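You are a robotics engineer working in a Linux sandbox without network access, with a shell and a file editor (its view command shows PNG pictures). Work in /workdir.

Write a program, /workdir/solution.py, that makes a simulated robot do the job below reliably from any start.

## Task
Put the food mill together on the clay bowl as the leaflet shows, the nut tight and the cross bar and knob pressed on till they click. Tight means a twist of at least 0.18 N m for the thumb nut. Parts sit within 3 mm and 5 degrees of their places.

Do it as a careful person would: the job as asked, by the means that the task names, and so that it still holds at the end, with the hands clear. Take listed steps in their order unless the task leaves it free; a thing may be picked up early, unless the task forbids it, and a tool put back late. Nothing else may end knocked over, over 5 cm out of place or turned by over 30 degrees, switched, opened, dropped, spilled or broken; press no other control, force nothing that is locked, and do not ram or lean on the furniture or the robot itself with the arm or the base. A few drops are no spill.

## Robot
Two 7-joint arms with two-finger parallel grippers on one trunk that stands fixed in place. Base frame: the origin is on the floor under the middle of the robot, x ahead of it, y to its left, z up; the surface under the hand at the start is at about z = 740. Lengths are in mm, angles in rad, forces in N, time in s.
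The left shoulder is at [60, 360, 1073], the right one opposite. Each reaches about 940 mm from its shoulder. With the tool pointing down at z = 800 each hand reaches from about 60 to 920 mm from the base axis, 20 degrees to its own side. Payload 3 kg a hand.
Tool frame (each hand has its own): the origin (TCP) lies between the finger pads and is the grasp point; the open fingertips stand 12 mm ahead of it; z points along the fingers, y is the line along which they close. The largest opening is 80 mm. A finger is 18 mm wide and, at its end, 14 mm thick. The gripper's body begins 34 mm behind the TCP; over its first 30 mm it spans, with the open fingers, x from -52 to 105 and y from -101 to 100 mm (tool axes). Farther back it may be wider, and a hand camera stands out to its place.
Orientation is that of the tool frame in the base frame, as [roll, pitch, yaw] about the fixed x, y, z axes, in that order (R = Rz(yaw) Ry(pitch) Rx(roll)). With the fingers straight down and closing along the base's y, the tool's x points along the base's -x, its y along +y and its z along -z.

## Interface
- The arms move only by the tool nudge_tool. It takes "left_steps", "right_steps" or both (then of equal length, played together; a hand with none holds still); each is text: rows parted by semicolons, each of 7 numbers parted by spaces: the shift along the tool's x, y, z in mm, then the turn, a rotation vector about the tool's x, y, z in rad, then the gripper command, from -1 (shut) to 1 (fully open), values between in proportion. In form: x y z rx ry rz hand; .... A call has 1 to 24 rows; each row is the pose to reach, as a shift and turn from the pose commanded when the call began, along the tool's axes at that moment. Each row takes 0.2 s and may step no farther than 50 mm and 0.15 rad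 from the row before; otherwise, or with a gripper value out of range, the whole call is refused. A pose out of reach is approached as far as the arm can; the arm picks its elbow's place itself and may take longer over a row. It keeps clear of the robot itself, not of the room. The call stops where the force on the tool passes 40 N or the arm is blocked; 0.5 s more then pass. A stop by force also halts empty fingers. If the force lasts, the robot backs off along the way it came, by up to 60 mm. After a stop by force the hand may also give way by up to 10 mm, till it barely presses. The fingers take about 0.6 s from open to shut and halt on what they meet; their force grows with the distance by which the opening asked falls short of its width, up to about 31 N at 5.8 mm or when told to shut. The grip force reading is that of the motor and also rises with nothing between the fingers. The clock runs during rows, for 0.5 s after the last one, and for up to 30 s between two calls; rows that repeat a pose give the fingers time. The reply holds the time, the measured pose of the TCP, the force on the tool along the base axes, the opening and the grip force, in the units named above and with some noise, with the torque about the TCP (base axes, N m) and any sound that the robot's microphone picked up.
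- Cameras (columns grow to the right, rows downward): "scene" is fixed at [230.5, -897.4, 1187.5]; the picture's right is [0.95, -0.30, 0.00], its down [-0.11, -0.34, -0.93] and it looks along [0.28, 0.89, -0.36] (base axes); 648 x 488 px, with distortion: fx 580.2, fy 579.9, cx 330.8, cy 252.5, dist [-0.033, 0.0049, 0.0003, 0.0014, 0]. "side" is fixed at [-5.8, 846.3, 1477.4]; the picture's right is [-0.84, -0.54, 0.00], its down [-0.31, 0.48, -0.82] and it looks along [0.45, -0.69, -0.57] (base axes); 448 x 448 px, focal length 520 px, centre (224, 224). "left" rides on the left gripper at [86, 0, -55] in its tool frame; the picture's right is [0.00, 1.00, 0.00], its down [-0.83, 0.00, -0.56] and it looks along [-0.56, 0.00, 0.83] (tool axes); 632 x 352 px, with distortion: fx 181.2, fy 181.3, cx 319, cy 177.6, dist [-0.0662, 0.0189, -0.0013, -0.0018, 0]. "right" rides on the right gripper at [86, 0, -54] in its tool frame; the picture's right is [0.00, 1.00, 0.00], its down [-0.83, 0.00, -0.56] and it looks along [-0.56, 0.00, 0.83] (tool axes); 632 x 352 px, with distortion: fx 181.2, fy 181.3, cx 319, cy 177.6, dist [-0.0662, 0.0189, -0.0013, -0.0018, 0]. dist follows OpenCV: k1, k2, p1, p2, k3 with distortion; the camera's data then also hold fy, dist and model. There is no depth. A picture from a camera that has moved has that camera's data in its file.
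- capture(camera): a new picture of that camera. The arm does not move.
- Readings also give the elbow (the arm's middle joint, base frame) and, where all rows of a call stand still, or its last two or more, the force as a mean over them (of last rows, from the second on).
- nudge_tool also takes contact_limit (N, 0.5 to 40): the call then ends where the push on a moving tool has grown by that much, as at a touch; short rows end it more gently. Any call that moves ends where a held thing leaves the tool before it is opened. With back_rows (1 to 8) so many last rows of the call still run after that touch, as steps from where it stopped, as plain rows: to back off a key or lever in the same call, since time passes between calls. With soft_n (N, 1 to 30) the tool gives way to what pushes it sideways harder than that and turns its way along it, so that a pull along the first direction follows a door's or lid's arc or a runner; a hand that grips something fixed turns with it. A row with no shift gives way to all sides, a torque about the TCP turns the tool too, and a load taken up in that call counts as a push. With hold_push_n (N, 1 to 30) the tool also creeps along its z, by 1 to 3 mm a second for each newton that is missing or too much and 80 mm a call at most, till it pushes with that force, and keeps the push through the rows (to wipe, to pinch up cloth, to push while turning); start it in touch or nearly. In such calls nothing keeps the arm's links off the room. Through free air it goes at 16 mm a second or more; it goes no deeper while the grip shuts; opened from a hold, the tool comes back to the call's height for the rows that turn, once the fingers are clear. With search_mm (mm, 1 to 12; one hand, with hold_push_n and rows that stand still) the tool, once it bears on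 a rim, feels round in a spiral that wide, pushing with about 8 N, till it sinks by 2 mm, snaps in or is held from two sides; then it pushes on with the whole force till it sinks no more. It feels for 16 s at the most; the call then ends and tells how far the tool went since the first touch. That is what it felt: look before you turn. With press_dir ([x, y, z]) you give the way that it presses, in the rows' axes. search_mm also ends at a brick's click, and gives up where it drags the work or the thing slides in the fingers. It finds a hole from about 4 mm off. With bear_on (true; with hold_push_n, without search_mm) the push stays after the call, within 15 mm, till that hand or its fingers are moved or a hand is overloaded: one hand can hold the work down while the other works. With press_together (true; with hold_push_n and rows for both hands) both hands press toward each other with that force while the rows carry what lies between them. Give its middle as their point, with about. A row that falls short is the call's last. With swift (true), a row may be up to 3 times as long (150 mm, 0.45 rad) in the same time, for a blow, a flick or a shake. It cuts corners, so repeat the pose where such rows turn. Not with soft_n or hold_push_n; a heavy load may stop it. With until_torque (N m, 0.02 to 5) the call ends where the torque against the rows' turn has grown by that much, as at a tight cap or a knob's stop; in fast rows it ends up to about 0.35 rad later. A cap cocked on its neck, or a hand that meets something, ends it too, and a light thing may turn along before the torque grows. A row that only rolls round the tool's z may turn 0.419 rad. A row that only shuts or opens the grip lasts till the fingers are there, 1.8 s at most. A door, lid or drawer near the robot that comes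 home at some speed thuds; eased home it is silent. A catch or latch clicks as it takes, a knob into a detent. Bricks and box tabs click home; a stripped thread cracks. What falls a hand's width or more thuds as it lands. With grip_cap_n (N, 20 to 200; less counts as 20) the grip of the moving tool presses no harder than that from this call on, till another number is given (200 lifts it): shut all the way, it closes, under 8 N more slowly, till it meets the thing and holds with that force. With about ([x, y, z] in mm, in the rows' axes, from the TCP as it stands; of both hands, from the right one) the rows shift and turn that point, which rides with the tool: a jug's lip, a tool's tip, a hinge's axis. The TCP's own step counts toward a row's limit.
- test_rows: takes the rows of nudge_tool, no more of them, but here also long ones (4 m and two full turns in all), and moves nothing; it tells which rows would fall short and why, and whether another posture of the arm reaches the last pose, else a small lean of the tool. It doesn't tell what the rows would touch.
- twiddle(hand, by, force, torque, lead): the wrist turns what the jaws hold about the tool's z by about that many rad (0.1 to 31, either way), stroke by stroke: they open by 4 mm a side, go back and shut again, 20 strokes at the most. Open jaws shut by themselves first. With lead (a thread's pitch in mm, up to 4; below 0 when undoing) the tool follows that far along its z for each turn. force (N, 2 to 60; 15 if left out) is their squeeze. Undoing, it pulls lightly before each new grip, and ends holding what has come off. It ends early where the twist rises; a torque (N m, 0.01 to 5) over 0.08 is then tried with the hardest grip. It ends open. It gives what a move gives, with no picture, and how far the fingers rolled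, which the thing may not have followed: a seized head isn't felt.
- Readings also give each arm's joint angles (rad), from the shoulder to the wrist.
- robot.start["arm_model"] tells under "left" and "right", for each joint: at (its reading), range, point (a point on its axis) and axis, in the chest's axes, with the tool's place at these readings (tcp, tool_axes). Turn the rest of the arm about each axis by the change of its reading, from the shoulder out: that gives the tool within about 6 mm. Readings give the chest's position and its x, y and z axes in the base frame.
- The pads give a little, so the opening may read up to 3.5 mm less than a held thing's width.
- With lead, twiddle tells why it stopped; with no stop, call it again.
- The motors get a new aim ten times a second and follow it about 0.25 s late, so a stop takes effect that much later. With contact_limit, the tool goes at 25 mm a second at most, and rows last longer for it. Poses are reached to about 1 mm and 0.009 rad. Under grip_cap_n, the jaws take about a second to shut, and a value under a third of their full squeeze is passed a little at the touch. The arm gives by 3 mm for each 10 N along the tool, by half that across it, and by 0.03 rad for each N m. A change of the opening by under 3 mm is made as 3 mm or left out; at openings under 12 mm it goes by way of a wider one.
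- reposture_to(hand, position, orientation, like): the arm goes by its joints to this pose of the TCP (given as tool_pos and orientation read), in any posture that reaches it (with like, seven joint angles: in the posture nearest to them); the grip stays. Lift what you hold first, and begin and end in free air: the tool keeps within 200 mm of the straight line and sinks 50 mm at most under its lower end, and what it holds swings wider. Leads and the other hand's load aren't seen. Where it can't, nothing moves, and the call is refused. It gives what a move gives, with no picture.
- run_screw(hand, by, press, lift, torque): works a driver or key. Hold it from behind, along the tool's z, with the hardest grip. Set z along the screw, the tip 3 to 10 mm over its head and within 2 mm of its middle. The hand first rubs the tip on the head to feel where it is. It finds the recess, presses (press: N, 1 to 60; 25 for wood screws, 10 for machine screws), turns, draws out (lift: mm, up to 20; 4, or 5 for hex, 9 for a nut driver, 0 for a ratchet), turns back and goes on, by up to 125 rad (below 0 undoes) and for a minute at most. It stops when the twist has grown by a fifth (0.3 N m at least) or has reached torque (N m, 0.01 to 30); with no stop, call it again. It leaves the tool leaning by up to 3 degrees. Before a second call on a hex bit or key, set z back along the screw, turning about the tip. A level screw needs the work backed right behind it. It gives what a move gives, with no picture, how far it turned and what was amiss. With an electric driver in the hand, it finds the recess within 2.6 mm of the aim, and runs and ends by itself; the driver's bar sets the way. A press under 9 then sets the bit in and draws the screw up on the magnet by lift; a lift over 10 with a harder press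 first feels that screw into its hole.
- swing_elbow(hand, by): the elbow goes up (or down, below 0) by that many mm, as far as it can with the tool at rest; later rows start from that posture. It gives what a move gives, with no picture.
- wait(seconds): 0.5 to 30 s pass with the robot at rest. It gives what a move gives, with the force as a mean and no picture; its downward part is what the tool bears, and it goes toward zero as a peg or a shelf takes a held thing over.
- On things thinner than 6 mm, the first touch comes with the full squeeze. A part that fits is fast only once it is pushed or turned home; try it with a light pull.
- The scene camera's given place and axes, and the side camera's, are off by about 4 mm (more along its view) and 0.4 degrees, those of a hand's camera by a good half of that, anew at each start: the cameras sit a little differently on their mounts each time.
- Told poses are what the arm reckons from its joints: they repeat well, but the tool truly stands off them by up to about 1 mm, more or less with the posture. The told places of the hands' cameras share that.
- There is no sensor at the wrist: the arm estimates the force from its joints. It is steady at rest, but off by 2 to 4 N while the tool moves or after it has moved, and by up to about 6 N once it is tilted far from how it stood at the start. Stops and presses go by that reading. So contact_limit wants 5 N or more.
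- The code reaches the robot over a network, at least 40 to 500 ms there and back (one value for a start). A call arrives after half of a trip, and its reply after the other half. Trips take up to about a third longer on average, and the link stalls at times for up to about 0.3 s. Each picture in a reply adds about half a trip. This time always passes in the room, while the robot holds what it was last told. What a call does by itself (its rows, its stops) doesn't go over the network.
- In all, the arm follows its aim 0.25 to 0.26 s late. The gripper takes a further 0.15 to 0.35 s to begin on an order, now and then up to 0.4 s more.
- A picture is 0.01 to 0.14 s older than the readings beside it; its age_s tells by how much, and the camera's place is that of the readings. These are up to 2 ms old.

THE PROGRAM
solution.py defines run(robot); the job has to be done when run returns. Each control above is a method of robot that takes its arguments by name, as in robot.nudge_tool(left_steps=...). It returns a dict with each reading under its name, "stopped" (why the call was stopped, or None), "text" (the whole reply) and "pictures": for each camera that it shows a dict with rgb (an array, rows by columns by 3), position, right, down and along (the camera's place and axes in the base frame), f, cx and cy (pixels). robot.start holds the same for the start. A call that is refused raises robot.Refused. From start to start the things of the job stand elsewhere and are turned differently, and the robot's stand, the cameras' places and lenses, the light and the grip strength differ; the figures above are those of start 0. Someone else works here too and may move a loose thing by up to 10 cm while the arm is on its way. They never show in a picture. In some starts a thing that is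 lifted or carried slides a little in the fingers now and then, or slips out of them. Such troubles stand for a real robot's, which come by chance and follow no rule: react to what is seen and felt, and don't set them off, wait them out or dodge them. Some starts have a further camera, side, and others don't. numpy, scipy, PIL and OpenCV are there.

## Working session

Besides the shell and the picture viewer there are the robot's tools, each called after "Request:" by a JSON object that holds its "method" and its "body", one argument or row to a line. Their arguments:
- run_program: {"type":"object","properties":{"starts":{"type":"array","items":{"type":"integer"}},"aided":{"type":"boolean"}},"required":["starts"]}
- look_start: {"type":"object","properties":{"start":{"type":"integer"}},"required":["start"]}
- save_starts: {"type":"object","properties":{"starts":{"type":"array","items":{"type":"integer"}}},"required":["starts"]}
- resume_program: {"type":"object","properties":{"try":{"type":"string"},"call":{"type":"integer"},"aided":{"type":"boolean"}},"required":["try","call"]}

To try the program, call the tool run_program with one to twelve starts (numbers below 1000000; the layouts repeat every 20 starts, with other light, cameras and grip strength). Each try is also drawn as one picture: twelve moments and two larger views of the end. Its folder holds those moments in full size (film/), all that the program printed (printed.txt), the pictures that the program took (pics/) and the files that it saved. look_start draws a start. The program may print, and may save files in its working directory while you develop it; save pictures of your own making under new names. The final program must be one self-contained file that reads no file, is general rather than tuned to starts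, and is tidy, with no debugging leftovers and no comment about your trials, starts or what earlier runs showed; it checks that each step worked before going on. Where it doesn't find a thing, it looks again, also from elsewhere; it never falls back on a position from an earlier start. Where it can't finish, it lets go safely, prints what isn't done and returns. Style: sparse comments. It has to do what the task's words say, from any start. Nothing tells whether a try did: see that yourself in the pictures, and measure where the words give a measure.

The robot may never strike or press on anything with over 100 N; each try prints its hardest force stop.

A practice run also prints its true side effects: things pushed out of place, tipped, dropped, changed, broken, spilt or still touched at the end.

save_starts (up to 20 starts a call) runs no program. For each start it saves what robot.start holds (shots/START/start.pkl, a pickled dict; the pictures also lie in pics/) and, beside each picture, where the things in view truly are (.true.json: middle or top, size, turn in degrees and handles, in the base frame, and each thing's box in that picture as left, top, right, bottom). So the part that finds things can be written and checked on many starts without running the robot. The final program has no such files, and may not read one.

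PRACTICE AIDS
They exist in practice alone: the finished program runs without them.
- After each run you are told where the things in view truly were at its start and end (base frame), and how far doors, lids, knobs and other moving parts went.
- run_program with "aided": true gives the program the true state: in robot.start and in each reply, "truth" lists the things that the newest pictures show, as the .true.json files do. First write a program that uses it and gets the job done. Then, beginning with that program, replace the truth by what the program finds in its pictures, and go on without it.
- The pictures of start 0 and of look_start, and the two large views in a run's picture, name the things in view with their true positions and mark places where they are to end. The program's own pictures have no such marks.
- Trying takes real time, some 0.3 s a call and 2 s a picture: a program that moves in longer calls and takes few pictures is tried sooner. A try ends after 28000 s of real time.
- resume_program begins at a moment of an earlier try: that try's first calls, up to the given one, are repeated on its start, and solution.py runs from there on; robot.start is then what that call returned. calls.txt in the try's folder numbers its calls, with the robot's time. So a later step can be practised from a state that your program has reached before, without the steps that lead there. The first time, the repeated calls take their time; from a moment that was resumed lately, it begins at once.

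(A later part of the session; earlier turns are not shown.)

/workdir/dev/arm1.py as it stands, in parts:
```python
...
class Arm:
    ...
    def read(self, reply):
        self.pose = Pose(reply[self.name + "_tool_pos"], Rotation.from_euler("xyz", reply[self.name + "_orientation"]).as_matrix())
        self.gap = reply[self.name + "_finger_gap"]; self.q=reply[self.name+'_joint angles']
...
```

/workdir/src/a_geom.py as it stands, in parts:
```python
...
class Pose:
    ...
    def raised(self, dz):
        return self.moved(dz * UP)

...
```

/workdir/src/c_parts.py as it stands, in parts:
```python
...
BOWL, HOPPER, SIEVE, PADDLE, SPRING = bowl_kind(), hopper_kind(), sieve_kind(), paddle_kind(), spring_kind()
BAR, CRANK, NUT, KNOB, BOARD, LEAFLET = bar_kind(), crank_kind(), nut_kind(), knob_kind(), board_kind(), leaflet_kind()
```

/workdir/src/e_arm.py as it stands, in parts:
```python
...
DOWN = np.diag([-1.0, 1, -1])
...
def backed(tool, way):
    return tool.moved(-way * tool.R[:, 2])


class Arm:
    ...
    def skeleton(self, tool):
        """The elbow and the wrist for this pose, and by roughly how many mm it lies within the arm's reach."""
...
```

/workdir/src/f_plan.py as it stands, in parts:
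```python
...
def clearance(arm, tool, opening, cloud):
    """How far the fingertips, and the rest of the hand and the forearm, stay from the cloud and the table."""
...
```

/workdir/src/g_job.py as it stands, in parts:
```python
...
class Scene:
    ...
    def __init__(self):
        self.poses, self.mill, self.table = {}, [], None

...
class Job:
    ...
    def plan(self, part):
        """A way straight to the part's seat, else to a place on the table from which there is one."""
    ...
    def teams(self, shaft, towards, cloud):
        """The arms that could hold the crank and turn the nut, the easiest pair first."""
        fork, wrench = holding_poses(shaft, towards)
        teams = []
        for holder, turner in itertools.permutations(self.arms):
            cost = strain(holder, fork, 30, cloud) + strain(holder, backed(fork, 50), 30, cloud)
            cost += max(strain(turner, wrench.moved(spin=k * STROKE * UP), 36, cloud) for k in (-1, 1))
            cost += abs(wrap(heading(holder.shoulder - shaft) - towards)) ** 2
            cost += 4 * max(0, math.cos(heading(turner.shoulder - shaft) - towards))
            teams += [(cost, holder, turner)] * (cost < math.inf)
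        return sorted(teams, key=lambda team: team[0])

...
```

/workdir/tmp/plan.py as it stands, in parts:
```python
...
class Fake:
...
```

```bash
cd /workdir && cat dev/build.py dev/hooks.py dev/lib.py dev/data.py tmp/plan.py tmp/det.py
```

```text
import sys,glob,re
files=sorted(glob.glob('/workdir/src/*.py'))
mode=sys.argv[1]
s=''.join(open(f).read() for f in files)
if mode=='final':
    s=''.join(l for l in s.splitlines(True) if not l.rstrip().endswith('# dev'))
else:
    for f in sys.argv[2:]: s+='\n\n'+open(f).read()
open('/workdir/solution.py','w').write(s); compile(s,'s','exec'); print(len(s.splitlines()),'lines')
import pickle,time
LOG=[]; OUT=open('log.txt','w'); JOB=[None]; TRUTH={}; NCALL=[0]
NAMES={'clay bowl':'bowl','mill hopper':'hopper','sieve disc':'sieve','mill paddle':'paddle','mill spring':'spring','cross bar':'bar','crank arm':'crank','thumb nut':'nut','crank knob':'knob','instruction leaflet':'leaflet','wide drying board':'board'}
def fmt(x):
    if isinstance(x,Pose):
        z=x.R[:,2]*np.sign(x.R[2,2]); yaw=x.yaw if x.R[2,2]>0 else Pose(R=x.R@DOWN).yaw
        return '(%.1f %.1f %.1f y%.1f t%.1f,%.1f)'%(*x.p,math.degrees(yaw),math.degrees(z[0]),math.degrees(z[1]))
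    if isinstance(x,Kind): return x.name
    if isinstance(x,(float,np.floating)): return '%.2f'%x
    if isinstance(x,(tuple,list,np.ndarray)): return '['+' '.join(fmt(v) for v in x)+']'
    return str(x)
def true_of(kind):
    t=TRUTH.get(kind.name)
    if not t: return ''
    c=np.array(t['centre'],float); y=math.radians(t['yaw']); m={'hopper':(0,-42.5),'crank':(33.7,0)}.get(kind.name,(0,0)); c[:2]-=turn(y*UP)[:2,:2]@m
    return ' TRUE(%.1f %.1f %.0f y%.0f t%s)'%(c[0],c[1],t['foot_top_z'][0],t['yaw'],t['tilt'])
def note(*a):
    t=JOB[0].arms[0].readings['time_s']; k=[x for x in a if isinstance(x,Kind)]
    print('%6.1f #%d'%(t,NCALL[0]),*map(fmt,a),true_of(k[0]) if k and a[0] not in('snug','slid','options','relays') else '',file=OUT,flush=True)
    LOG.append(dict(tag='note',a=[(x.p,x.R) if isinstance(x,Pose) else x.name if isinstance(x,Kind) else x for x in a if not isinstance(x,Arm)]))
def log_call(arm,poses,options,reply):
    ex=[l[:200] for l in reply['text'].split('\n') if not l.startswith(('left_','right_','chest','time_s','left joints','right joints'))]
    w,a=arm.pose.apart(poses[-1])
    print('      . %6.1f #%d %s n%d %s err %.1f %.3f gap %.1f F%s %s %s'%(reply['time_s'],NCALL[0],arm.name[0],len(poses),fmt(arm.pose),w,a,arm.gap,reply[arm.name+'_force'],options or '',ex or ''),file=OUT,flush=True)
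class Spy:
    def __init__(s,r): s._r=r; s.start=r.start; s.Refused=r.Refused
    def __getattr__(s,n):
        f=getattr(s._r,n)
        def g(**k):
            NCALL[0]+=1; r=f(**k)
            if n=='capture':
                for t in r.get('truth') or []: TRUTH[NAMES[t['name']]]=t
                a=[a for a in JOB[0].arms if a.name==k['camera']]
                if a: a=a[0]; LOG.append(dict(tag='pic',n=NCALL[0],cam=a.name,pic=r['pictures'][a.name],p=a.pose.p,R=a.pose.R,gap=a.gap,truth=r.get('truth'),load=a.load and a.load.kind.name,held=a.load and (a.held.p,a.held.R)))
            return r
        return g
def run(robot):
    job=JOB[0]=Job(Spy(robot)); t0=time.process_time()
    try:
        job.assemble()
    except Trouble as e: print('UNFINISHED',e)
    finally:
        pickle.dump(LOG+[dict(tag='cal',arms={a.name:(a.mount.p,a.bias,a.tint) for a in job.arms})],open('log.pkl','wb')); print('cpu %.0f'%(time.process_time()-t0))
import sys,pickle,glob,time
sys.path[:0]=['/workdir/dev','/workdir/tmp']
from data import *
from mont import mont
for f in sorted(glob.glob('/workdir/src/*.py')): exec(compile(open(f).read(),f,'exec'))
np.set_printoptions(precision=2,suppress=True,linewidth=200)
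def tint_of(pics):
    t=np.vstack([chroma(p['rgb'])[:222:3,::3].reshape(-1,2) for p in pics]); return np.median(t[t[:,0]<np.percentile(t[:,0],15)+.05],0)
def views_of(L,mounts=None):
    out=[]
    for cam in ('left','right'):
        E=[e for e in L if e['cam']==cam and 'p' in e]
        if not E: continue
        tint=tint_of([e['pic'] for e in E])
        bias=np.median([(camera_pose(e['pic'])@MOUNT.inv).p-e['p'] for e in E],0)
        for e in E:
            v=View(e['pic'],(camera_pose(e['pic'])@MOUNT.inv).moved(-bias),mounts[cam] if mounts else MOUNT,e['gap'],tint); v.cam=cam; v.tag=e['tag']; out.append(v)
    return out
def overlay(v,items,c,half,n=380,gain=1.25):
    u,w=v.project(np.array(c,float)); h=half*181/max(v.pose.inv(c)[2],20); s=n/2/h
    im=cv2.warpAffine(np.ascontiguousarray(v.rgb[...,::-1]),np.array([[-1/s,0,u+h],[0,-1/s,w+h]]),(n,n),flags=cv2.INTER_CUBIC|cv2.WARP_INVERSE_MAP)
    im=np.clip(im*gain,0,255).astype(np.uint8)
    for sh,pose in items:
        P,T,ok=sh.edges(pose.inv(v.pose.p)); P=pose(P[ok])
        if len(P): P=P[v.sees(P)]
        for a,b in v.project(P): cv2.circle(im,(int(round((u+h-a)*s)),int(round((w+h-b)*s))),1,(0,0,255),-1)
    return im
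def label(im,t): cv2.putText(im,t,(4,16),0,.5,(0,255,255),1); return im

def cviews(L):
    V=views_of(L); M={c:calibrate([v for v in V if v.cam==c and v.gap>79]) for c in {v.cam for v in V}}
    return views_of(L,M)
def gsolve(f,D,items,reaches,free=(0,1,5),log=True):
    """items: list of [pose, views]"""
    n=len(D); m=len(free)
    for reach in reaches:
        N=n+m*len(items); H=np.eye(N)*.02; G=np.zeros(N); sh=f(**D); alts=[f(**{**D,k:D[k]+1e-4}) for k in D]; rr=[]
        for i,(pose,V) in enumerate(items):
            idx=np.r_[0:n,n+m*i:n+m*i+m]
            for v in V:
                eye=pose.inv(v.pose.p); P,T,ok=sh.edges(eye); ok&=v.sees(pose(P))
                if ok.sum()<5: continue
                W=pose(P[ok]); uv=v.project(W); t=unit(v.project(pose(P[ok]+.1*T[ok]))-uv); nn=np.c_[t[:,1],-t[:,0]]
                off,w=v.find_edges(uv,nn,reach); w=w/(1+(off/(reach/4))**2); J=[]
                for a in alts:
                    P2=a.edges(eye)[0]; J.append(((v.project(pose(P2[ok]))-uv)*nn).sum(1)/1e-4 if len(P2)==len(P) else 0*off)
                for k in free:
                    e=np.zeros(6); e[k]=1e-5; J.append(((v.project(pose.moved(e[:3],e[3:])(P[ok]))-uv)*nn).sum(1)/1e-5)
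                J=np.array(J).T; H[np.ix_(idx,idx)]+=J.T@(J*w[:,None]); G[idx]+=J.T@(w*off); rr+=list(off[w>.1])
        x=np.linalg.solve(H,G)
        for i,k in enumerate(D): D[k]+=x[i]
        for i,it in enumerate(items): e=np.zeros(6); e[list(free)]=x[n+m*i:n+m*i+m]; it[0]=it[0].moved(e[:3],e[3:])
    if log: print({k:round(float(v),2) for k,v in D.items()},'res %.2f'%np.median(np.abs(rr)))
def tpose(t,z=740): return upright((*t['centre'][:2],z),np.radians(t['yaw']))
import pickle,glob,numpy as np
NAMES={'clay bowl':'bowl','mill hopper':'hopper','sieve disc':'sieve','mill paddle':'paddle','mill spring':'spring','cross bar':'bar','crank arm':'crank','thumb nut':'nut','crank knob':'knob','instruction leaflet':'leaflet','wide drying board':'board'}
def survey(s):
    L=pickle.load(open(glob.glob(f'/workdir/runs/0[12][019]_start{s}/log.pkl')[0],'rb'))
    T={}
    for e in L:
        for t in e.get('truth') or []: T[NAMES[t['name']]]=t
    return L,T
exec(open('dev/lib.py').read())
TR=pickle.load(open('tmp/truth.pkl','rb'))
def note(*a): pass
class Fake:
    class Refused(Exception): pass
    def __init__(s): s.start={'chest position':[0,0,1073]}
def true_pose(k,t):
    R=turn(np.radians(t['yaw'])*UP)
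    if k is SPRING and t['tilt']>45: R=turn(np.radians(95)*UP)@turn(LYING); return Pose(vec(*t['centre'])-R@k.middle,R)
    if k is CRANK and t['tilt']>2:
        return None
    p=vec(*t['centre'])-R@k.middle; p[2]=t['foot_top_z'][0]; return Pose(p,R)
Arm.reaches=lambda s,*a:True
Job.make_way=lambda s,a:None
for s in map(int,sys.argv[1:]):
    job=Job(Fake()); sc=job.scene; t0=time.process_time()
    fn=f'tmp/scene{s}.pkl'
    try: P,sc.table=pickle.load(open(fn,'rb')); sc.poses={k:Pose(*P[k.name]) for k in THINGS if k.name in P}
    except FileNotFoundError:
        sc.survey(cviews(survey(s+20)[0])); pickle.dump(({k.name:(p.p,p.R) for k,p in sc.poses.items()},sc.table),open(fn,'wb'))
    for k in THINGS:
        if k not in sc.poses: sc.poses[k]=true_pose(k,TR[s][k.name])
        elif k is not SPRING and TR[s][k.name]['tilt']<2: sc.poses[k]=upright((*sc.poses[k].p[:2],TR[s][k.name]['foot_top_z'][0]),sc.poses[k].yaw)
    t0=time.process_time()
    try:
        job.choose_hopper_yaw(); out=f'{s} yaw {np.degrees(sc.hopper_yaw):.0f} {time.process_time()-t0:.0f}s:'
        for k,part in PARTS.items():
            for _ in range(3):
                t0=time.process_time(); arm,tool,grip,goal=job.plan(part); sc.poses[k]=goal
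                c=strain(arm,goal.raised(3+job.release_height(part,grip,goal))@grip,part.opening,sc.cloud(goal.p,[k]))
                out+=f" {k.name[:3]}{arm.name[0].upper()}"+(f" p{np.arcsin(-grip.R[2,0]):.1f}" if abs(grip.R[2,0])>.01 else '')+('>tab' if goal.p[2]<770 else '')+f"({time.process_time()-t0:.0f}s)"
                if goal.p[2]>770: break
    except Trouble as e: out+=f' FAIL {e}'
    print(out,flush=True)
exec(open('dev/lib.py').read())
K=[BOWL,HOPPER,BOARD,LEAFLET,BAR,SIEVE,PADDLE,KNOB,NUT,CRANK,SPRING]
def centre(k,pose): return pose((k.bulk.min(0)+k.bulk.max(0))/2)
for s in map(int,sys.argv[1:]):
    L,T=survey(s); t0=time.process_time(); V=cviews(L); ch=Chart(V,(200,-650),(1150,750))
    top=ch.table_top(); out=''; found={}
    for k in K:
        free=top.copy()
        for o,p in found.items():
            if o in (BOWL,HOPPER,LEAFLET) or o.colour==k.colour or (k is SPRING and o is not BOARD): free&=~ch.cover(p(o.bulk),6)
        sc,q=find(k,ch,free,found.get(BOARD)); found[k]=q
        away=~ch.cover(centre(k,q)[None]+[[0,0,0],[1,0,0],[0,1,0]],60)
        s2=find(k,ch,free&away,found.get(BOARD))[0] if k in (SPRING,NUT,KNOB,CRANK,PADDLE,SIEVE) else 0
        e=centre(k,q)-T[k.name]['centre']; dy=np.degrees(wrap(q.yaw-np.radians(T[k.name]['yaw']),2*np.pi/k.turns))
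        if k in (SPRING,NUT,CRANK,SIEVE) or norm(e[:2])>4 or (k.turns<24 and abs(dy)>3): out+=f" {k.name[:3]} {sc:.2f}"+(f"/{s2:.2f}" if s2 else '')+f" {norm(e[:2]):.0f},{e[2]:.0f}"+(f",{dy:.0f}" if k.turns<24 else '')+(f" t{np.degrees(q.tilt):.0f}" if q.tilt>.05 else '')+'|'
    print(s,'%.0fs'%(time.process_time()-t0),out,flush=True)
```

View /workdir/start0/pics/000_scene.png

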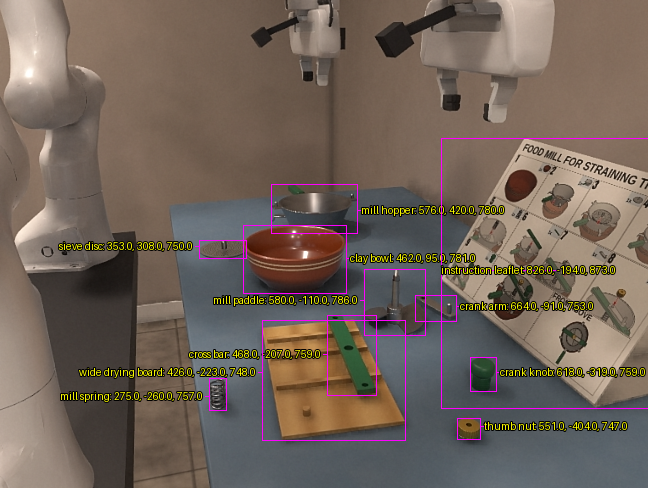

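```bash
cd /workdir && python3 - <<'E'
import re
s=open('src/g_job.py').read()
s=s.replace("""            teams += [(cost, holder, turner)] * (cost < math.inf)
""","""            if cost < math.inf:
                teams.append((cost, holder, turner))
""")
s=s.replace("self.poses, self.mill, self.table = {}, [], None","self.poses, self.mill, self.table, self.hopper_yaw = {}, [], None, 0.0")
open('src/g_job.py','w').write(s)
E
export OMP_NUM_THREADS=1 OPENBLAS_NUM_THREADS=1
(timeout 550 python3 tmp/plan.py 0 1 2 3 4 5 6 7 8 9 > tmp/o1.txt 2>&1 &  timeout 550 python3 tmp/plan.py 10 11 12 13 14 15 16 17 18 19 > tmp/o2.txt 2>&1; wait); cat tmp/o1.txt tmp/o2.txt
```

```text
0 yaw -75 11s: hopL(0s) sieR p-0.2(0s) padR(1s) sprL p-0.2(0s) barR(0s) FAIL no way to take the crank
1 yaw 105 16s: hopL(0s) sieR p0.2(0s) padL(1s) sprR p-0.2(1s) barL(0s) craR(0s) nutR(1s) knoR(1s)
2 yaw 105 8s: hopL(0s) sieR p-0.2(0s) padR(1s) sprR p-0.2(0s) barL(0s) FAIL no way to take the crank
3 yaw -75 6s: hopL(0s) sieL p0.2(0s) padL p-0.2(8s) sprL p0.2(1s) barL(0s) craL(0s) nutR p0.2(0s) knoR p0.2(0s)
4 yaw -105 4s: hopL(0s) sieL p0.2(1s) padR p0.2(9s) sprL p-1.2(0s) barL(0s) craR p0.2(0s) nutL p0.2(1s) knoR(1s)
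5 yaw 105 16s: hopL(0s) sieR p0.2(1s) padR(1s) sprR p0.2(5s) barL(0s) craL(0s) nutR(1s) knoR(0s)
6 yaw 75 9s: hopL(0s) sieR p0.2(1s) FAIL no way to take the paddle
7 yaw -105 4s: hopL(0s) sieL p0.2(0s) padL(0s) sprL p0.2(1s) barR p0.2(0s) craL p-0.5(3s) nutR p0.2(0s) knoR p0.2(0s)
8 yaw 105 11s: hopL(0s) sieR p0.2(1s) padR(1s) sprL p0.2(1s) barR(0s) craR(0s) nutL(0s) knoR(0s)
9 yaw -90 8s: hopL(0s) sieL p-0.2(0s) padR(1s) sprL p-0.2(1s) barL(0s) craL(0s) nutR(0s) knoR(0s)
10 yaw -90 7s: hopL(0s) sieR p0.2(0s) padL(1s) sprL p-0.2(1s) barL(0s) craL(0s) nutL(0s) knoL(1s)
11 yaw 90 11s: hopL(0s) sieR p0.2(1s) padR(1s) sprR p-0.2(0s) barL(0s) craL p0.2(0s) nutR p0.2(0s) knoR(1s)
12 yaw -90 9s: hopL(0s) sieL p0.2(0s) padR(1s) sprR p0.2(0s) barL(0s) craR(0s) nutR(1s) knoR(1s)
13 yaw -105 11s: hopL(0s) sieL p0.2(1s) padL(1s) sprR p0.2(1s) barL(0s) craL(0s) nutL(0s) knoR(1s)
14 yaw -75 19s: hopL(0s) sieR p-0.2(1s) padL(1s) sprR p0.2(1s) barR(0s) craL(0s) nutR(1s) knoR(0s)
15 yaw 105 17s: hopL(0s) sieR p0.2(1s) padR(1s) sprR p0.2(1s) barR(0s) craR(0s) nutR(0s) knoL(1s)
16 yaw 90 12s: hopL(0s) sieR p0.2(1s) padR(1s) sprL p0.2(0s) barL(0s) craR(0s) nutR(0s) knoR(0s)
17 yaw -90 10s: hopL(0s) sieL p-0.2(0s) padL(1s) sprL p-0.2(1s) barL(0s) FAIL no way to take the crank
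18 yaw -75 10s: hopL(0s) sieL p-0.2(0s) padL(1s) sprL p-0.2(1s) barL(0s) craR(0s) nutR(1s) knoR(1s)
19 yaw -90 7s: hopL(0s) sieL p-0.2(0s) padL(1s) sprL p0.2(1s) barL(0s) craR(0s) nutR(0s) knoR(0s)
```

```bash
cd /workdir && cat > tmp/dbg.py <<'E'
import sys
args=sys.argv[1:]; sys.argv=sys.argv[:1]
exec(open('tmp/plan.py').read())
s=int(args[0]); name=args[1]
job=Job(Fake()); sc=job.scene
P,sc.table=pickle.load(open(f'tmp/scene{s}.pkl','rb')); sc.poses={k:Pose(*P[k.name]) for k in THINGS if k.name in P}
k=[k for k in THINGS if k.name==name][0]; part=PARTS[k]
for q,p in sc.poses.items(): print(q.name,p.p.round(),round(np.degrees(p.yaw)),round(np.degrees(p.tilt)))
start=sc.poses[k]
for arm in job.arms:
  rows=[]
  for grip,b in part.grips:
    tool=start@grip
    ease=min(arm.skeleton(pose)[2] for pose in (tool, tool.raised(70)))
    if ease<-20: continue
    cl={q.name:np.round(np.min([clearance(arm,pose,part.opening,p(q.bulk)) for pose in (tool,backed(tool,45))],0)) for q,p in sc.poses.items() if q in (k,LEAFLET,BOARD,BOWL)}
    rows.append((arm.name,grip.p.round(),round(np.degrees(Pose(R=tool.R@DOWN).yaw)),round(np.arcsin(-grip.R[2,0]),2),round(ease),cl))
  for r in rows[:40]: print(*r)
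E
python3 tmp/dbg.py 0 crank | cut -c1-200; python3 tmp/dbg.py 6 paddle | cut -c1-200
```

```text
bowl [460.  94. 743.] 0 0
hopper [578. 376. 739.] -176 0
board [ 424. -224.  741.] -96 0
leaflet [ 825. -193.  743.] -89 0
bar [ 466. -207.  754.] 84 0
sieve [352. 307. 741.] 0 0
paddle [ 579. -110.  742.] 90 0
knob [ 617. -319.  740.] 0 0
nut [ 550. -404.  740.] 0 0
crank [655. -58. 742.] -76 3
spring [ 274. -260.  740.] 0 0
left [26.  0. 14.] -76 -0.0 39 {'bowl': array([ 2., 43.]), 'board': array([ 2., 43.]), 'leaflet': array([2., 0.]), 'crank': array([ 2., 25.])}
left [26.  0. 15.] -76 0.2 67 {'bowl': array([ 3., 42.]), 'board': array([ 3., 42.]), 'leaflet': array([3., 0.]), 'crank': array([ 3., 33.])}
left [26.  0. 15.] -76 -0.2 7 {'bowl': array([ 2., 38.]), 'board': array([ 2., 38.]), 'leaflet': array([2., 0.]), 'crank': array([ 2., 18.])}
left [36.  0. 14.] -76 -0.0 31 {'bowl': array([ 2., 43.]), 'board': array([ 2., 43.]), 'leaflet': array([2., 0.]), 'crank': array([ 2., 22.])}
left [36.  0. 15.] -76 0.2 59 {'bowl': array([ 2., 41.]), 'board': array([ 2., 41.]), 'leaflet': array([2., 0.]), 'crank': array([ 2., 29.])}
left [36.  0. 15.] -76 -0.2 -1 {'bowl': array([ 2., 38.]), 'board': array([ 2., 38.]), 'leaflet': array([2., 0.]), 'crank': array([ 2., 17.])}
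left [46.  0. 14.] -76 -0.0 23 {'bowl': array([ 1., 42.]), 'board': array([ 1., 42.]), 'leaflet': array([1., 0.]), 'crank': array([ 1., 22.])}
left [46.  0. 15.] -76 0.2 52 {'bowl': array([ 2., 41.]), 'board': array([ 2., 41.]), 'leaflet': array([2., 0.]), 'crank': array([ 2., 27.])}
left [46.  0. 15.] -76 -0.2 -9 {'bowl': array([ 1., 37.]), 'board': array([ 1., 37.]), 'leaflet': array([1., 0.]), 'crank': array([ 1., 18.])}
left [30.  0. 16.] -76 -0.0 36 {'bowl': array([ 4., 45.]), 'board': array([ 4., 45.]), 'leaflet': array([4., 0.]), 'crank': array([ 4., 25.])}
left [30.  0. 17.] -76 0.2 64 {'bowl': array([ 5., 44.]), 'board': array([ 5., 44.]), 'leaflet': array([5., 0.]), 'crank': array([ 5., 33.])}
left [30.  0. 17.] -76 -0.2 4 {'bowl': array([ 4., 40.]), 'board': array([ 4., 40.]), 'leaflet': array([4., 0.]), 'crank': array([ 4., 19.])}
right [26.  0. 14.] -76 -0.0 32 {'bowl': array([ 2., 43.]), 'board': array([ 2., 43.]), 'leaflet': array([2., 0.]), 'crank': array([ 2., 25.])}
right [26.  0. 15.] -76 0.2 23 {'bowl': array([ 3., 42.]), 'board': array([ 3., 42.]), 'leaflet': array([3., 0.]), 'crank': array([ 3., 33.])}
right [26.  0. 15.] -76 -0.2 41 {'bowl': array([ 2., 38.]), 'board': array([ 2., 38.]), 'leaflet': array([2., 0.]), 'crank': array([ 2., 18.])}
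right [26.  0. 16.] -76 -0.45 52 {'bowl': array([ 2., 28.]), 'board': array([ 2., 28.]), 'leaflet': array([2., 0.]), 'crank': array([ 2., 10.])}
right [26.  0. 14.] 104 -0.0 134 {'bowl': array([ 2., 43.]), 'board': array([ 2., 43.]), 'leaflet': array([2., 0.]), 'crank': array([ 2., 25.])}
right [26.  0. 15.] 104 0.2 139 {'bowl': array([ 2., 36.]), 'board': array([ 2., 36.]), 'leaflet': array([2., 0.]), 'crank': array([ 2., 18.])}
right [26.  0. 15.] 104 -0.2 127 {'bowl': array([ 3., 42.]), 'board': array([ 3., 42.]), 'leaflet': array([3., 0.]), 'crank': array([ 3., 33.])}
right [26.  0. 16.] 103 -0.45 112 {'bowl': array([ 3., 34.]), 'board': array([ 3., 34.]), 'leaflet': array([3., 0.]), 'crank': array([ 3., 28.])}
right [36.  0. 14.] -76 -0.0 35 {'bowl': array([ 2., 43.]), 'board': array([ 2., 43.]), 'leaflet': array([2., 0.]), 'crank': array([ 2., 22.])}
right [36.  0. 15.] -76 0.2 25 {'bowl': array([ 2., 41.]), 'board': array([ 2., 41.]), 'leaflet': array([2., 0.]), 'crank': array([ 2., 29.])}
right [36.  0. 15.] -76 -0.2 43 {'bowl': array([ 2., 38.]), 'board': array([ 2., 38.]), 'leaflet': array([2., 0.]), 'crank': array([ 2., 17.])}
right [36.  0. 16.] -76 -0.45 55 {'bowl': array([ 2., 27.]), 'board': array([ 2., 27.]), 'leaflet': array([2., 0.]), 'crank': array([ 2., 10.])}
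right [36.  0. 14.] 104 -0.0 136 {'bowl': array([ 2., 43.]), 'board': array([ 2., 43.]), 'leaflet': array([2., 0.]), 'crank': array([ 2., 22.])}
right [36.  0. 15.] 104 0.2 140 {'bowl': array([ 2., 35.]), 'board': array([ 2., 35.]), 'leaflet': array([2., 0.]), 'crank': array([ 2., 17.])}
right [36.  0. 15.] 104 -0.2 129 {'bowl': array([ 2., 41.]), 'board': array([ 2., 41.]), 'leaflet': array([2., 0.]), 'crank': array([ 2., 29.])}
right [36.  0. 16.] 103 -0.45 115 {'bowl': array([ 2., 34.]), 'board': array([ 2., 34.]), 'leaflet': array([2., 0.]), 'crank': array([ 2., 28.])}
right [46.  0. 14.] -76 -0.0 37 {'bowl': array([ 1., 42.]), 'board': array([ 1., 42.]), 'leaflet': array([1., 0.]), 'crank': array([ 1., 22.])}
right [46.  0. 15.] -76 0.2 27 {'bowl': array([ 2., 41.]), 'board': array([ 2., 41.]), 'leaflet': array([2., 0.]), 'crank': array([ 2., 27.])}
right [46.  0. 15.] -76 -0.2 46 {'bowl': array([ 1., 37.]), 'board': array([ 1., 37.]), 'leaflet': array([1., 0.]), 'crank': array([ 1., 18.])}
right [46.  0. 16.] -76 -0.45 57 {'bowl': array([ 1., 27.]), 'board': array([ 1., 27.]), 'leaflet': array([1., 0.]), 'crank': array([ 1., 14.])}
right [46.  0. 14.] 104 -0.0 137 {'bowl': array([ 1., 42.]), 'board': array([ 1., 42.]), 'leaflet': array([1., 0.]), 'crank': array([ 1., 22.])}
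right [46.  0. 15.] 104 0.2 141 {'bowl': array([ 1., 35.]), 'board': array([ 1., 35.]), 'leaflet': array([1., 0.]), 'crank': array([ 1., 18.])}
right [46.  0. 15.] 104 -0.2 131 {'bowl': array([ 2., 41.]), 'board': array([ 2., 41.]), 'leaflet': array([2., 0.]), 'crank': array([ 2., 27.])}
right [46.  0. 16.] 103 -0.45 117 {'bowl': array([ 2., 33.]), 'board': array([ 2., 33.]), 'leaflet': array([2., 0.]), 'crank': array([ 2., 25.])}
right [30.  0. 16.] -76 -0.0 33 {'bowl': array([ 4., 45.]), 'board': array([ 4., 45.]), 'leaflet': array([4., 0.]), 'crank': array([ 4., 25.])}
right [30.  0. 17.] -76 0.2 24 {'bowl': array([ 5., 44.]), 'board': array([ 5., 44.]), 'leaflet': array([5., 0.]), 'crank': array([ 5., 33.])}
right [30.  0. 17.] -76 -0.2 42 {'bowl': array([ 4., 40.]), 'board': array([ 4., 40.]), 'leaflet': array([4., 0.]), 'crank': array([ 4., 19.])}
right [30.  0. 18.] -76 -0.45 53 {'bowl': array([ 4., 29.]), 'board': array([ 4., 29.]), 'leaflet': array([4., 0.]), 'crank': array([ 4., 12.])}
right [30.  0. 16.] 104 -0.0 136 {'bowl': array([ 4., 45.]), 'board': array([ 4., 45.]), 'leaflet': array([4., 0.]), 'crank': array([ 4., 25.])}
right [30.  0. 17.] 104 0.2 140 {'bowl': array([ 4., 37.]), 'board': array([ 4., 37.]), 'leaflet': array([4., 0.]), 'crank': array([ 4., 19.])}
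right [30.  0. 17.] 104 -0.2 128 {'bowl': array([ 5., 44.]), 'board': array([ 5., 44.]), 'leaflet': array([5., 0.]), 'crank': array([ 5., 33.])}
right [30.  0. 18.] 103 -0.45 113 {'bowl': array([ 4., 36.]), 'board': array([ 4., 36.]), 'leaflet': array([4., 0.]), 'crank': array([ 4., 30.])}
bowl [638.  18. 739.] 0 1
hopper [639. 305. 738.] -151 0
board [ 502. -238.  737.] -85 0
leaflet [ 947. -334.  739.] -87 0
bar [ 540. -214.  753.] 95 0
sieve [467.  51. 743.] 0 0
paddle [867.  27. 738.] 154 0
knob [ 676. -435.  738.] 0 0
nut [ 797. -390.  737.] 0 0
crank [ 655. -124.  739.] -23 1
spring [ 682. -314.  740.] 0 0
left [ 0.  0. 64.] 153 -0.45 -4 {'bowl': array([48., 54.]), 'board': array([48., 77.]), 'leaflet': array([48., 77.]), 'paddle': array([6., 7.])}
left [ 0.  0. 64.] 168 -0.45 -5 {'bowl': array([48., 58.]), 'board': array([48., 77.]), 'leaflet': array([48., 63.]), 'paddle': array([7., 8.])}
left [ 0.  0. 64.] -177 -0.45 -11 {'bowl': array([48., 61.]), 'board': array([48., 77.]), 'leaflet': array([48., 77.]), 'paddle': array([6., 8.])}
left [ 0.  0. 64.] 138 -0.45 -7 {'bowl': array([48., 41.]), 'board': array([48., 77.]), 'leaflet': array([48., 77.]), 'paddle': array([7., 8.])}
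```

```bash
cd /workdir && for f in base0 e8 e9 e10 e11 e12; do echo "## $f"; cat dev/$f.py; done; ls runs; cat runs/016*/printed.txt | cut -c1-220 | tail -60
```

```text
## base0
import numpy as np, cv2, pickle, math
from scipy.spatial.transform import Rotation as Rot
np.set_printoptions(precision=2, suppress=True, linewidth=200)
DOWN = np.array([[-1.,0,0],[0,1,0],[0,0,-1]])
def Rz(a): return Rot.from_rotvec([0,0,a]).as_matrix()
def Ry(a): return Rot.from_rotvec([0,a,0]).as_matrix()
def Rx(a): return Rot.from_rotvec([a,0,0]).as_matrix()
def down(yaw, pitch=0, roll=0): return Rz(yaw) @ Ry(-pitch) @ Rx(roll) @ DOWN
def lv(a): return np.array([np.cos(a),np.sin(a),0])
UP=np.array([0,0,1.])
def G(w): return w/40-1
rad=np.radians
def extra(r): return [l[:330] for l in r['text'].split('\n') if not l.startswith(('left_','right_','chest','time_s','left joints','right joints'))]
class Arm:
    def __init__(s, robot, name, log):
        s.r=robot; s.n=name; s.log=log; s.take(robot.start if name+"_tool_pos" in robot.start else robot.wait(seconds=.5)); s.cp, s.cR = s.p.copy(), s.R.copy(); s.g=s.gap/40-1
    def take(s, r):
        n=s.n; s.last=r
        s.p=np.array(r[n+'_tool_pos'],float); s.R=Rot.from_euler('xyz', r[n+'_orientation']).as_matrix()
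        s.F=np.array(r[n+'_force']); s.T=np.array(r[n+'_ft_torque']); s.gap=r[n+'_finger_gap']; s.q=np.array(r[n+'_joint angles'])
    def rows(s, poses):
        out=[]
        for p,R,g in poses:
            d=s.cR.T@(p-s.cp); w=Rot.from_matrix(s.cR.T@R).as_rotvec()
            out.append(' '.join('%.4f'%v for v in (*d,*w,g)))
        return '; '.join(out)
    def go(s, p=None, R=None, g=None, step=45, turn=0.14, hold=0, verbose=True, **kw):
        p=s.cp if p is None else np.array(p,float); R=s.cR if R is None else R; g=s.g if g is None else g
        w=Rot.from_matrix(s.cR.T@R).as_rotvec()
        n=max(1,int(np.ceil(max(np.linalg.norm(p-s.cp)/step, np.linalg.norm(w)/turn))))
        poses=[(s.cp+(p-s.cp)*k/n, s.cR@Rot.from_rotvec(w*k/n).as_matrix(), g) for k in range(1,n+1)]
        poses+=[poses[-1]]*hold
        s.g=g
        while poses:
            part,poses=poses[:24],poses[24:]
            r=s.r.nudge_tool(**{s.n+'_steps':s.rows(part)}, **kw)
            s.take(r); s.cp,s.cR=part[-1][0].copy(),part[-1][1].copy()
            if verbose: print(s.n,'t',r['time_s'],'at',s.p,'err',s.p-s.cp,'rerr',Rot.from_matrix(s.R@s.cR.T).as_rotvec()*1000,'F',s.F,'T',s.T,'gap',s.gap,'gf',r[s.n+'_grasp_force'],extra(r))
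            if r['stopped'] or 'hold_push_n' in kw or 'soft_n' in kw or np.linalg.norm(s.p-s.cp)>4 or Rot.from_matrix(s.R@s.cR.T).magnitude()>0.03:
                if not verbose: print('SHORT',s.p-s.cp,r['stopped'],extra(r))
                s.cp,s.cR=s.p.copy(),s.R.copy(); break
        return r
    def snap(s, tag, cam=None):
        r=s.r.capture(camera=cam or s.n)
        pic=r['pictures'][cam or s.n]
        s.log.append(dict(tag=tag,cam=cam or s.n,pic=pic,p=s.p.copy(),R=s.R.copy(),gap=s.gap,q=s.q,truth=r.get('truth')))
        return pic
    def cam_to(s, target, dist, R):
        # camera looks at target from dist
        along=R@np.array([-0.5616,0,0.8274]); return np.array(target,float)-along*dist-R@np.array([86,0,-55.])

    def q_(s,*a,**k): return s.go(*a,verbose=False,**k)
    def trim(s,p):
        p=np.array(p,float)
        s.q_(p,step=15,hold=1)
        for i in range(2):
            e=p-s.p
            if np.linalg.norm(e)<0.25: break
            s.q_(s.cp+e,hold=1)
    def show(s,r,tag=''):
        s.take(r); print(tag,s.n,'t',r['time_s'],s.p,'yaw %.1f'%np.degrees(np.arctan2(-s.R[1,0],-s.R[0,0])),'F',s.F,'T',s.T,'gap',s.gap,r['stopped'],extra(r))
    def sync(s): s.cp,s.cR=s.p.copy(),s.R.copy()
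    def truth(s,*names):
        r=s.r.capture(camera='scene'); r2=s.r.capture(camera='side')
        T={t['name']:t for t in r.get('truth',[])+r2.get('truth',[])}
        for n in names:
            if n in T: print('   TRUE',n,T[n]['centre'],T[n]['yaw'],T[n]['tilt'],T[n]['foot_top_z'])
## e8
def run(robot):
    log=[]
    L=Arm(robot,'left',log); R=Arm(robot,'right',log); print(R.p); R.g=-1
    B=np.array([509.7,86.4,740])
    try:
        R.go(g=G(45),hold=2); R.q_(B+240*UP); cy=rad(-91)
        Rm=down(cy+np.pi,rad(60)); T=B+72*lv(cy)+154*UP
        R.q_(T+60*UP-Rm[:,2]*60,Rm,G(30)); R.trim(T-Rm[:,2]*40); R.snap('hold'); R.trim(T); R.go(g=G(13),hold=2); R.snap('hold'); print(R.q)
        N=B+(145+17)*UP
        for y in (-90,-120,-135,-60,-45,-30,90,60,45):
            r=robot.test_rows(left_steps=L.rows([(N+90*UP,down(rad(y)),0),(N,down(rad(y)),0),(N-8*UP,down(rad(y)),0)])); print(y,{k:v for k,v in r.items() if k!='text'} if y==-90 else r['text'])
        L.q_(N+90*UP,down(rad(-90)),G(40)); L.trim(N+30*UP); L.snap('nut'); L.trim(N); L.snap('nut'); R.snap('hold'); L.snap('scene','scene'); L.snap('side','side')
        for y in (-110,-120,-130,-140,-70,-60,-50,-40):
            r=robot.test_rows(left_steps=L.rows([(N,down(rad(y)),0)])); print(y,r['text'])
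    finally:
        pickle.dump(log,open('log.pkl','wb'))
## e9
def run(robot):
    log=[]
    L=Arm(robot,'left',log); R=Arm(robot,'right',log); print(L.p,R.p)
    N=np.array([509.7,86.6,901.]); A=45
    def w(tag,r=None):
        r=r or robot.wait(seconds=.5); L.take(r); print(tag,r['time_s'],'yaw %.1f'%np.degrees(np.arctan2(-L.R[1,0],-L.R[0,0])),'T',L.T,'F',L.F,'gap',L.gap,r['left_grasp_force'],'RF',r['right_force'],r['right_ft_torque'],r['right_tool_pos'],extra(r))
        return r
    try:
        R.q_(R.p-3*UP,g=G(13)); L.g=-1
        for k in range(26):
            N[2]=max(901-k*0.25,897)
            y0=np.degrees(np.arctan2(-L.cR[1,0],-L.cR[0,0]))
            rows=[(L.cp,L.cR,G(33))]+[(N,down(rad(y0+(-90+A-y0)*j/4)),G(33)) for j in (1,2,3,4)]+[(N,down(rad(-90+A)),-1)]
            r=robot.nudge_tool(left_steps=L.rows(rows),grip_cap_n=20); L.take(r); L.cp,L.cR=N.copy(),rows[-1][1]
            if k<19:
                r=L.q_(N,down(rad(-90-A)),turn=.4,until_torque=0.45); w(k,r)
                if k%6==5: L.truth('thumb nut','crank arm','mill paddle')
            else:
                w('grip',r); T0=L.T[2]; F0=r['right_force'][0]
                for a in range(15,91,15):
                    r=L.q_(N,down(rad(-90+A-a)),turn=.14); w(a,r)
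                    if abs(r['right_force'][0]-F0)>3.5: break
                r=L.q_(g=G(33)); w('open',r)
                L.truth('thumb nut','crank arm','mill paddle')
                if a<90: break
        L.truth('thumb nut','crank arm','mill paddle','mill hopper','clay bowl')
        L.snap('nut'); R.snap('hold')
    finally:
        pickle.dump(log,open('log.pkl','wb'))
## e10
def run(robot):
    log=[]
    L=Arm(robot,'left',log); R=Arm(robot,'right',log); print(L.p,R.p)
    N=np.array([509.7,86.6,897.]); A=45; B=np.array([509.7,86.4,740])
    def w(tag,r=None):
        r=r or robot.wait(seconds=.5); L.take(r); print(tag,r['time_s'],'yaw %.1f'%np.degrees(np.arctan2(-L.R[1,0],-L.R[0,0])),'T',L.T,'F',L.F,'gap',L.gap,r['left_grasp_force'],'RF',r['right_force'],r['right_ft_torque'],r['right_tool_pos'],extra(r))
        return r
    try:
        R.cp=np.array([508.9,14.8,891.]); R.q_(R.cp+4*UP,g=G(13)); R.sync()
        L.q_(N,down(rad(-45)),G(33),turn=.4); w('grip',L.q_(g=-1))
        for a in range(15,91,15):
            w(a,L.q_(N,down(rad(-45-a)),turn=.14))
        w('open',L.q_(g=G(33))); L.truth('thumb nut','crank arm','mill paddle','mill hopper')
        L.snap('nut'); R.snap('hold')
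        L.q_(N+120*UP); L.q_(N+[-60,220,150],down(rad(-90)))
        R.q_(R.p-R.R[:,2]*50,g=G(30)); K=np.array([573.3,-191.4,740])
        R.q_(K+[-30,100,240],down(rad(90))); R.q_(K+100*UP,g=G(50),grip_cap_n=200); R.snap('knob'); R.trim(K+28*UP); R.go(g=-1); R.q_(K+220*UP); R.snap('held')
        P=B+68*lv(rad(-93.5))+[0.5,0,0]; P[2]=897+28+12
        R.trim(P+30*UP); R.snap('over'); R.trim(P); R.snap('over'); R.truth('crank knob','crank arm')
        for lim in (6,6,6,6):
            P[2]=878.5+28-10
            r=R.go(P,step=4,contact_limit=lim); R.truth('crank knob','crank arm','mill hopper')
            if 'heard' in r['text']: break
        R.snap('on')
        R.go(g=G(50)); R.q_(R.p+60*UP); R.snap('off'); R.truth('crank knob','crank arm','mill hopper','thumb nut','cross bar')
        R.q_(R.p+[0,-50,60]); R.snap('off')
    finally:
        pickle.dump(log,open('log.pkl','wb'))
## e11
def run(robot):
    log=[]
    L=Arm(robot,'left',log); R=Arm(robot,'right',log); print(L.p,R.p); R.g=-1
    try:
        P=np.array([506.1,18.4,878.5+28-14])
        for lim in (10,14,18,22,26,30):
            r=R.go(P,step=2,contact_limit=lim); R.truth('crank knob','crank arm','mill hopper')
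            if 'heard' in r['text']: break
        R.snap('on')
        R.go(R.p+2*UP,contact_limit=5)
        R.go(g=G(50)); R.q_(R.p+60*UP); R.snap('off'); R.truth('crank knob','crank arm','mill hopper','thumb nut','cross bar')
        R.q_(R.p+[0,-50,60]); R.snap('off')
    finally:
        pickle.dump(log,open('log.pkl','wb'))
## e12
def run(robot):
    log=[]
    L=Arm(robot,'left',log); R=Arm(robot,'right',log); print(L.p,R.p)
    N=np.array([509.7,86.6,897.]); A=45; B=np.array([509.7,86.4,740])
    def w(tag,r=None):
        r=r or robot.wait(seconds=.5); L.take(r); print(tag,r['time_s'],'yaw %.1f'%np.degrees(np.arctan2(-L.R[1,0],-L.R[0,0])),'T',L.T,'F',L.F,'gap',L.gap,r['left_grasp_force'],'RF',r['right_force'],r['right_ft_torque'],r['right_tool_pos'],extra(r))
        return r
    def tr():
        r=robot.capture(camera='left'); print('    ',[(t['name'][-6:],t['yaw']) for t in r['truth'] if t['name'] in ('thumb nut','crank arm','mill paddle','mill hopper')])
    try:
        R.cp=np.array([508.9,14.8,891.]); R.q_(R.cp+4*UP,g=G(13)); R.sync()
        L.q_(N,down(rad(-45)),G(33),turn=.4); w('grip',L.q_(g=-1))
        w(90,L.q_(N,down(rad(-135)),turn=.2)); tr()
        for a in (4,8,12,16,20,30):
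            w(-a,L.q_(N,down(rad(-135+a)),turn=.14)); tr()
        w('open',L.q_(g=G(33))); tr()
        for k in range(3):
            L.q_(N,down(rad(-45)),G(33),turn=.4); w('grip',L.q_(g=-1))
            w(45,L.q_(N,down(rad(-90)),turn=.2)); tr()
            w(90,L.q_(N,down(rad(-135)),turn=.2)); tr()
            w('open',L.q_(g=G(33)))
    finally:
        pickle.dump(log,open('log.pkl','wb'))
002_start9
003_start0
004_start0
005_start11
006_start11
007_start11
008_start11
009_start11
010_start11
011_start11
012_start11
013_start11
014_start11
015_start11
016_start11
017_start11
018_start11
019_start20
019_start21
019_start22
019_start23
019_start24
019_start25
020_start26
020_start27
020_start28
020_start29
020_start30
020_start31
020_start32
020_start33
020_start34
020_start35
020_start36
020_start37
021_start38
021_start39
022_start11
[509.   86.3 898.4] [508.7  14.9 892.6]
grip 576.6 yaw -45.0 T [-0.13  0.05 -0.07] F [0.6 1.5 0. ] gap 24.0 19.8 RF [0.4, 1.2, 2.3] [-0.07, 0.14, -0.09] [508.6, 14.7, 894.5] []
15 578.1 yaw -59.8 T [ 0.03  0.02 -0.03] F [1.5 0.6 0.2] gap 24.0 19.7 RF [0.0, 1.4, 2.0] [-0.07, 0.14, -0.09] [508.6, 14.7, 894.5] []
30 579.5 yaw -74.8 T [-0.23  0.09  0.14] F [ 1.7  1.3 -0.5] gap 24.0 19.9 RF [-0.9, 0.9, 2.5] [-0.05, 0.15, -0.11] [508.5, 14.7, 894.5] []
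45 580.9 yaw -89.8 T [-0.07  0.01  0.24] F [1.7 0.6 0.3] gap 24.0 19.6 RF [-1.3, 1.2, 2.6] [-0.06, 0.15, -0.11] [508.1, 14.7, 894.8] []
60 582.3 yaw -104.4 T [0.   0.09 0.1 ] F [2.3 0.4 0.3] gap 24.0 19.5 RF [-1.5, 1.3, 2.4] [-0.04, 0.2, 0.0] [508.0, 14.9, 894.8] []
75 583.7 yaw -119.5 T [ 0.18 -0.13  0.03] F [ 3.9 -0.5  0.4] gap 24.0 19.7 RF [-2.4, 1.7, 2.1] [-0.07, 0.2, -0.01] [507.7, 15.0, 894.7] []
90 585.2 yaw -134.5 T [-0.13 -0.17  0.2 ] F [4.7 0.5 0.4] gap 24.0 20.3 RF [-3.1, 1.6, 2.5] [-0.07, 0.21, -0.02] [507.6, 15.1, 894.7] []
open 587.7 yaw -134.1 T [-0.09 -0.11 -0.11] F [0.7 1.2 0.4] gap 33.0 0.0 RF [1.3, 1.2, 2.3] [-0.05, 0.18, -0.02] [508.9, 14.5, 895.0] []
   TRUE thumb nut [511.0, 87.0, 887.0] -62.0 0 [879.0, 894.0]
   TRUE crank arm [509.0, 53.0, 884.0] -94.0 0 [871.0, 897.0]
   TRUE mill paddle [511.0, 87.0, 843.0] -101.0 0 [797.0, 889.0]
   TRUE mill hopper [468.0, 86.0, 832.0] -89.0 0 [791.0, 872.0]
right t 608.0 at [ 573.2 -191.6  767.7] err [-0.3 -0.2  1.1] rerr [-2.    3.59 -1.21] F [-0.2 -0.4  1.6] T [-0.09 -0.02 -0.04] gap 30.2 gf 34.1 []
   TRUE crank knob [507.0, 18.0, 928.0] -104.0 0 [909.0, 947.0]
   TRUE crank arm [509.0, 53.0, 884.0] -94.0 0 [871.0, 897.0]
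right t 627.8 at [506.1  18.3 908.2] err [ 0.05 -0.23 11.7 ] rerr [-0.   -1.59 -0.2 ] F [-0.4  0.5 -0.3] T [-0.05 -0.1  -0.08] gap 30.2 gf 34.4 ["stopped in row 9 (right hand): the force on the tool changed by as much as
   TRUE crank knob [506.0, 18.0, 900.0] -104.0 0 [880.0, 919.0]
   TRUE crank arm [509.0, 52.0, 884.0] -94.0 0 [871.0, 897.0]
   TRUE mill hopper [468.0, 86.0, 832.0] -89.0 0 [791.0, 872.0]
right t 630.8 at [506.4  18.2 908.2] err [ 0.35 -0.33 11.7 ] rerr [0. 0. 0.] F [-0.5  0.4  0.7] T [-0.06 -0.03 -0.08] gap 30.2 gf 34.3 ["stopped in row 2 (right hand): the force on the tool changed by as much as was aske
   TRUE crank knob [507.0, 18.0, 900.0] -104.0 0 [880.0, 919.0]
   TRUE crank arm [509.0, 52.0, 884.0] -93.0 0 [871.0, 897.0]
   TRUE mill hopper [468.0, 86.0, 832.0] -89.0 0 [791.0, 872.0]
right t 633.7 at [506.1  18.3 908.2] err [ 0.05 -0.23 11.7 ] rerr [-2.  0. -0.] F [-0.8  0.   1.2] T [-0.01 -0.1  -0.03] gap 30.2 gf 34.1 ["stopped in row 2 (right hand): the force on the tool changed by as much as was a
   TRUE crank knob [506.0, 18.0, 900.0] -104.0 0 [880.0, 919.0]
   TRUE crank arm [509.0, 52.0, 884.0] -94.0 0 [871.0, 897.0]
   TRUE mill hopper [468.0, 86.0, 832.0] -89.0 0 [791.0, 872.0]
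right t 636.5 at [506.6  18.2 908.1] err [ 0.55 -0.33 11.6 ] rerr [ 2. -0.  0.] F [-0.2  0.4  1.1] T [-0.08 -0.04 -0.04] gap 30.2 gf 33.9 ["stopped in row 2 (right hand): the force on the tool changed by as much as was a
   TRUE crank knob [507.0, 18.0, 900.0] -104.0 0 [880.0, 919.0]
   TRUE crank arm [509.0, 52.0, 884.0] -94.0 0 [871.0, 897.0]
   TRUE mill hopper [468.0, 86.0, 832.0] -89.0 0 [791.0, 872.0]
right t 640.4 at [505.7  18.4 908.1] err [-0.9  0.2  0. ] rerr [0. 0. 0.] F [0.  0.2 0. ] T [ 0.01 -0.08 -0.06] gap 50.2 gf 0.0 []
   TRUE crank knob [506.0, 18.0, 900.0] -104.0 0 [881.0, 919.0]
   TRUE crank arm [509.0, 52.0, 884.0] -94.0 0 [871.0, 897.0]
   TRUE mill hopper [468.0, 86.0, 832.0] -89.0 0 [791.0, 872.0]
   TRUE thumb nut [511.0, 86.0, 887.0] -62.0 0 [879.0, 894.0]
   TRUE cross bar [510.0, 87.0, 865.0] -90.0 0 [861.0, 869.0]
```

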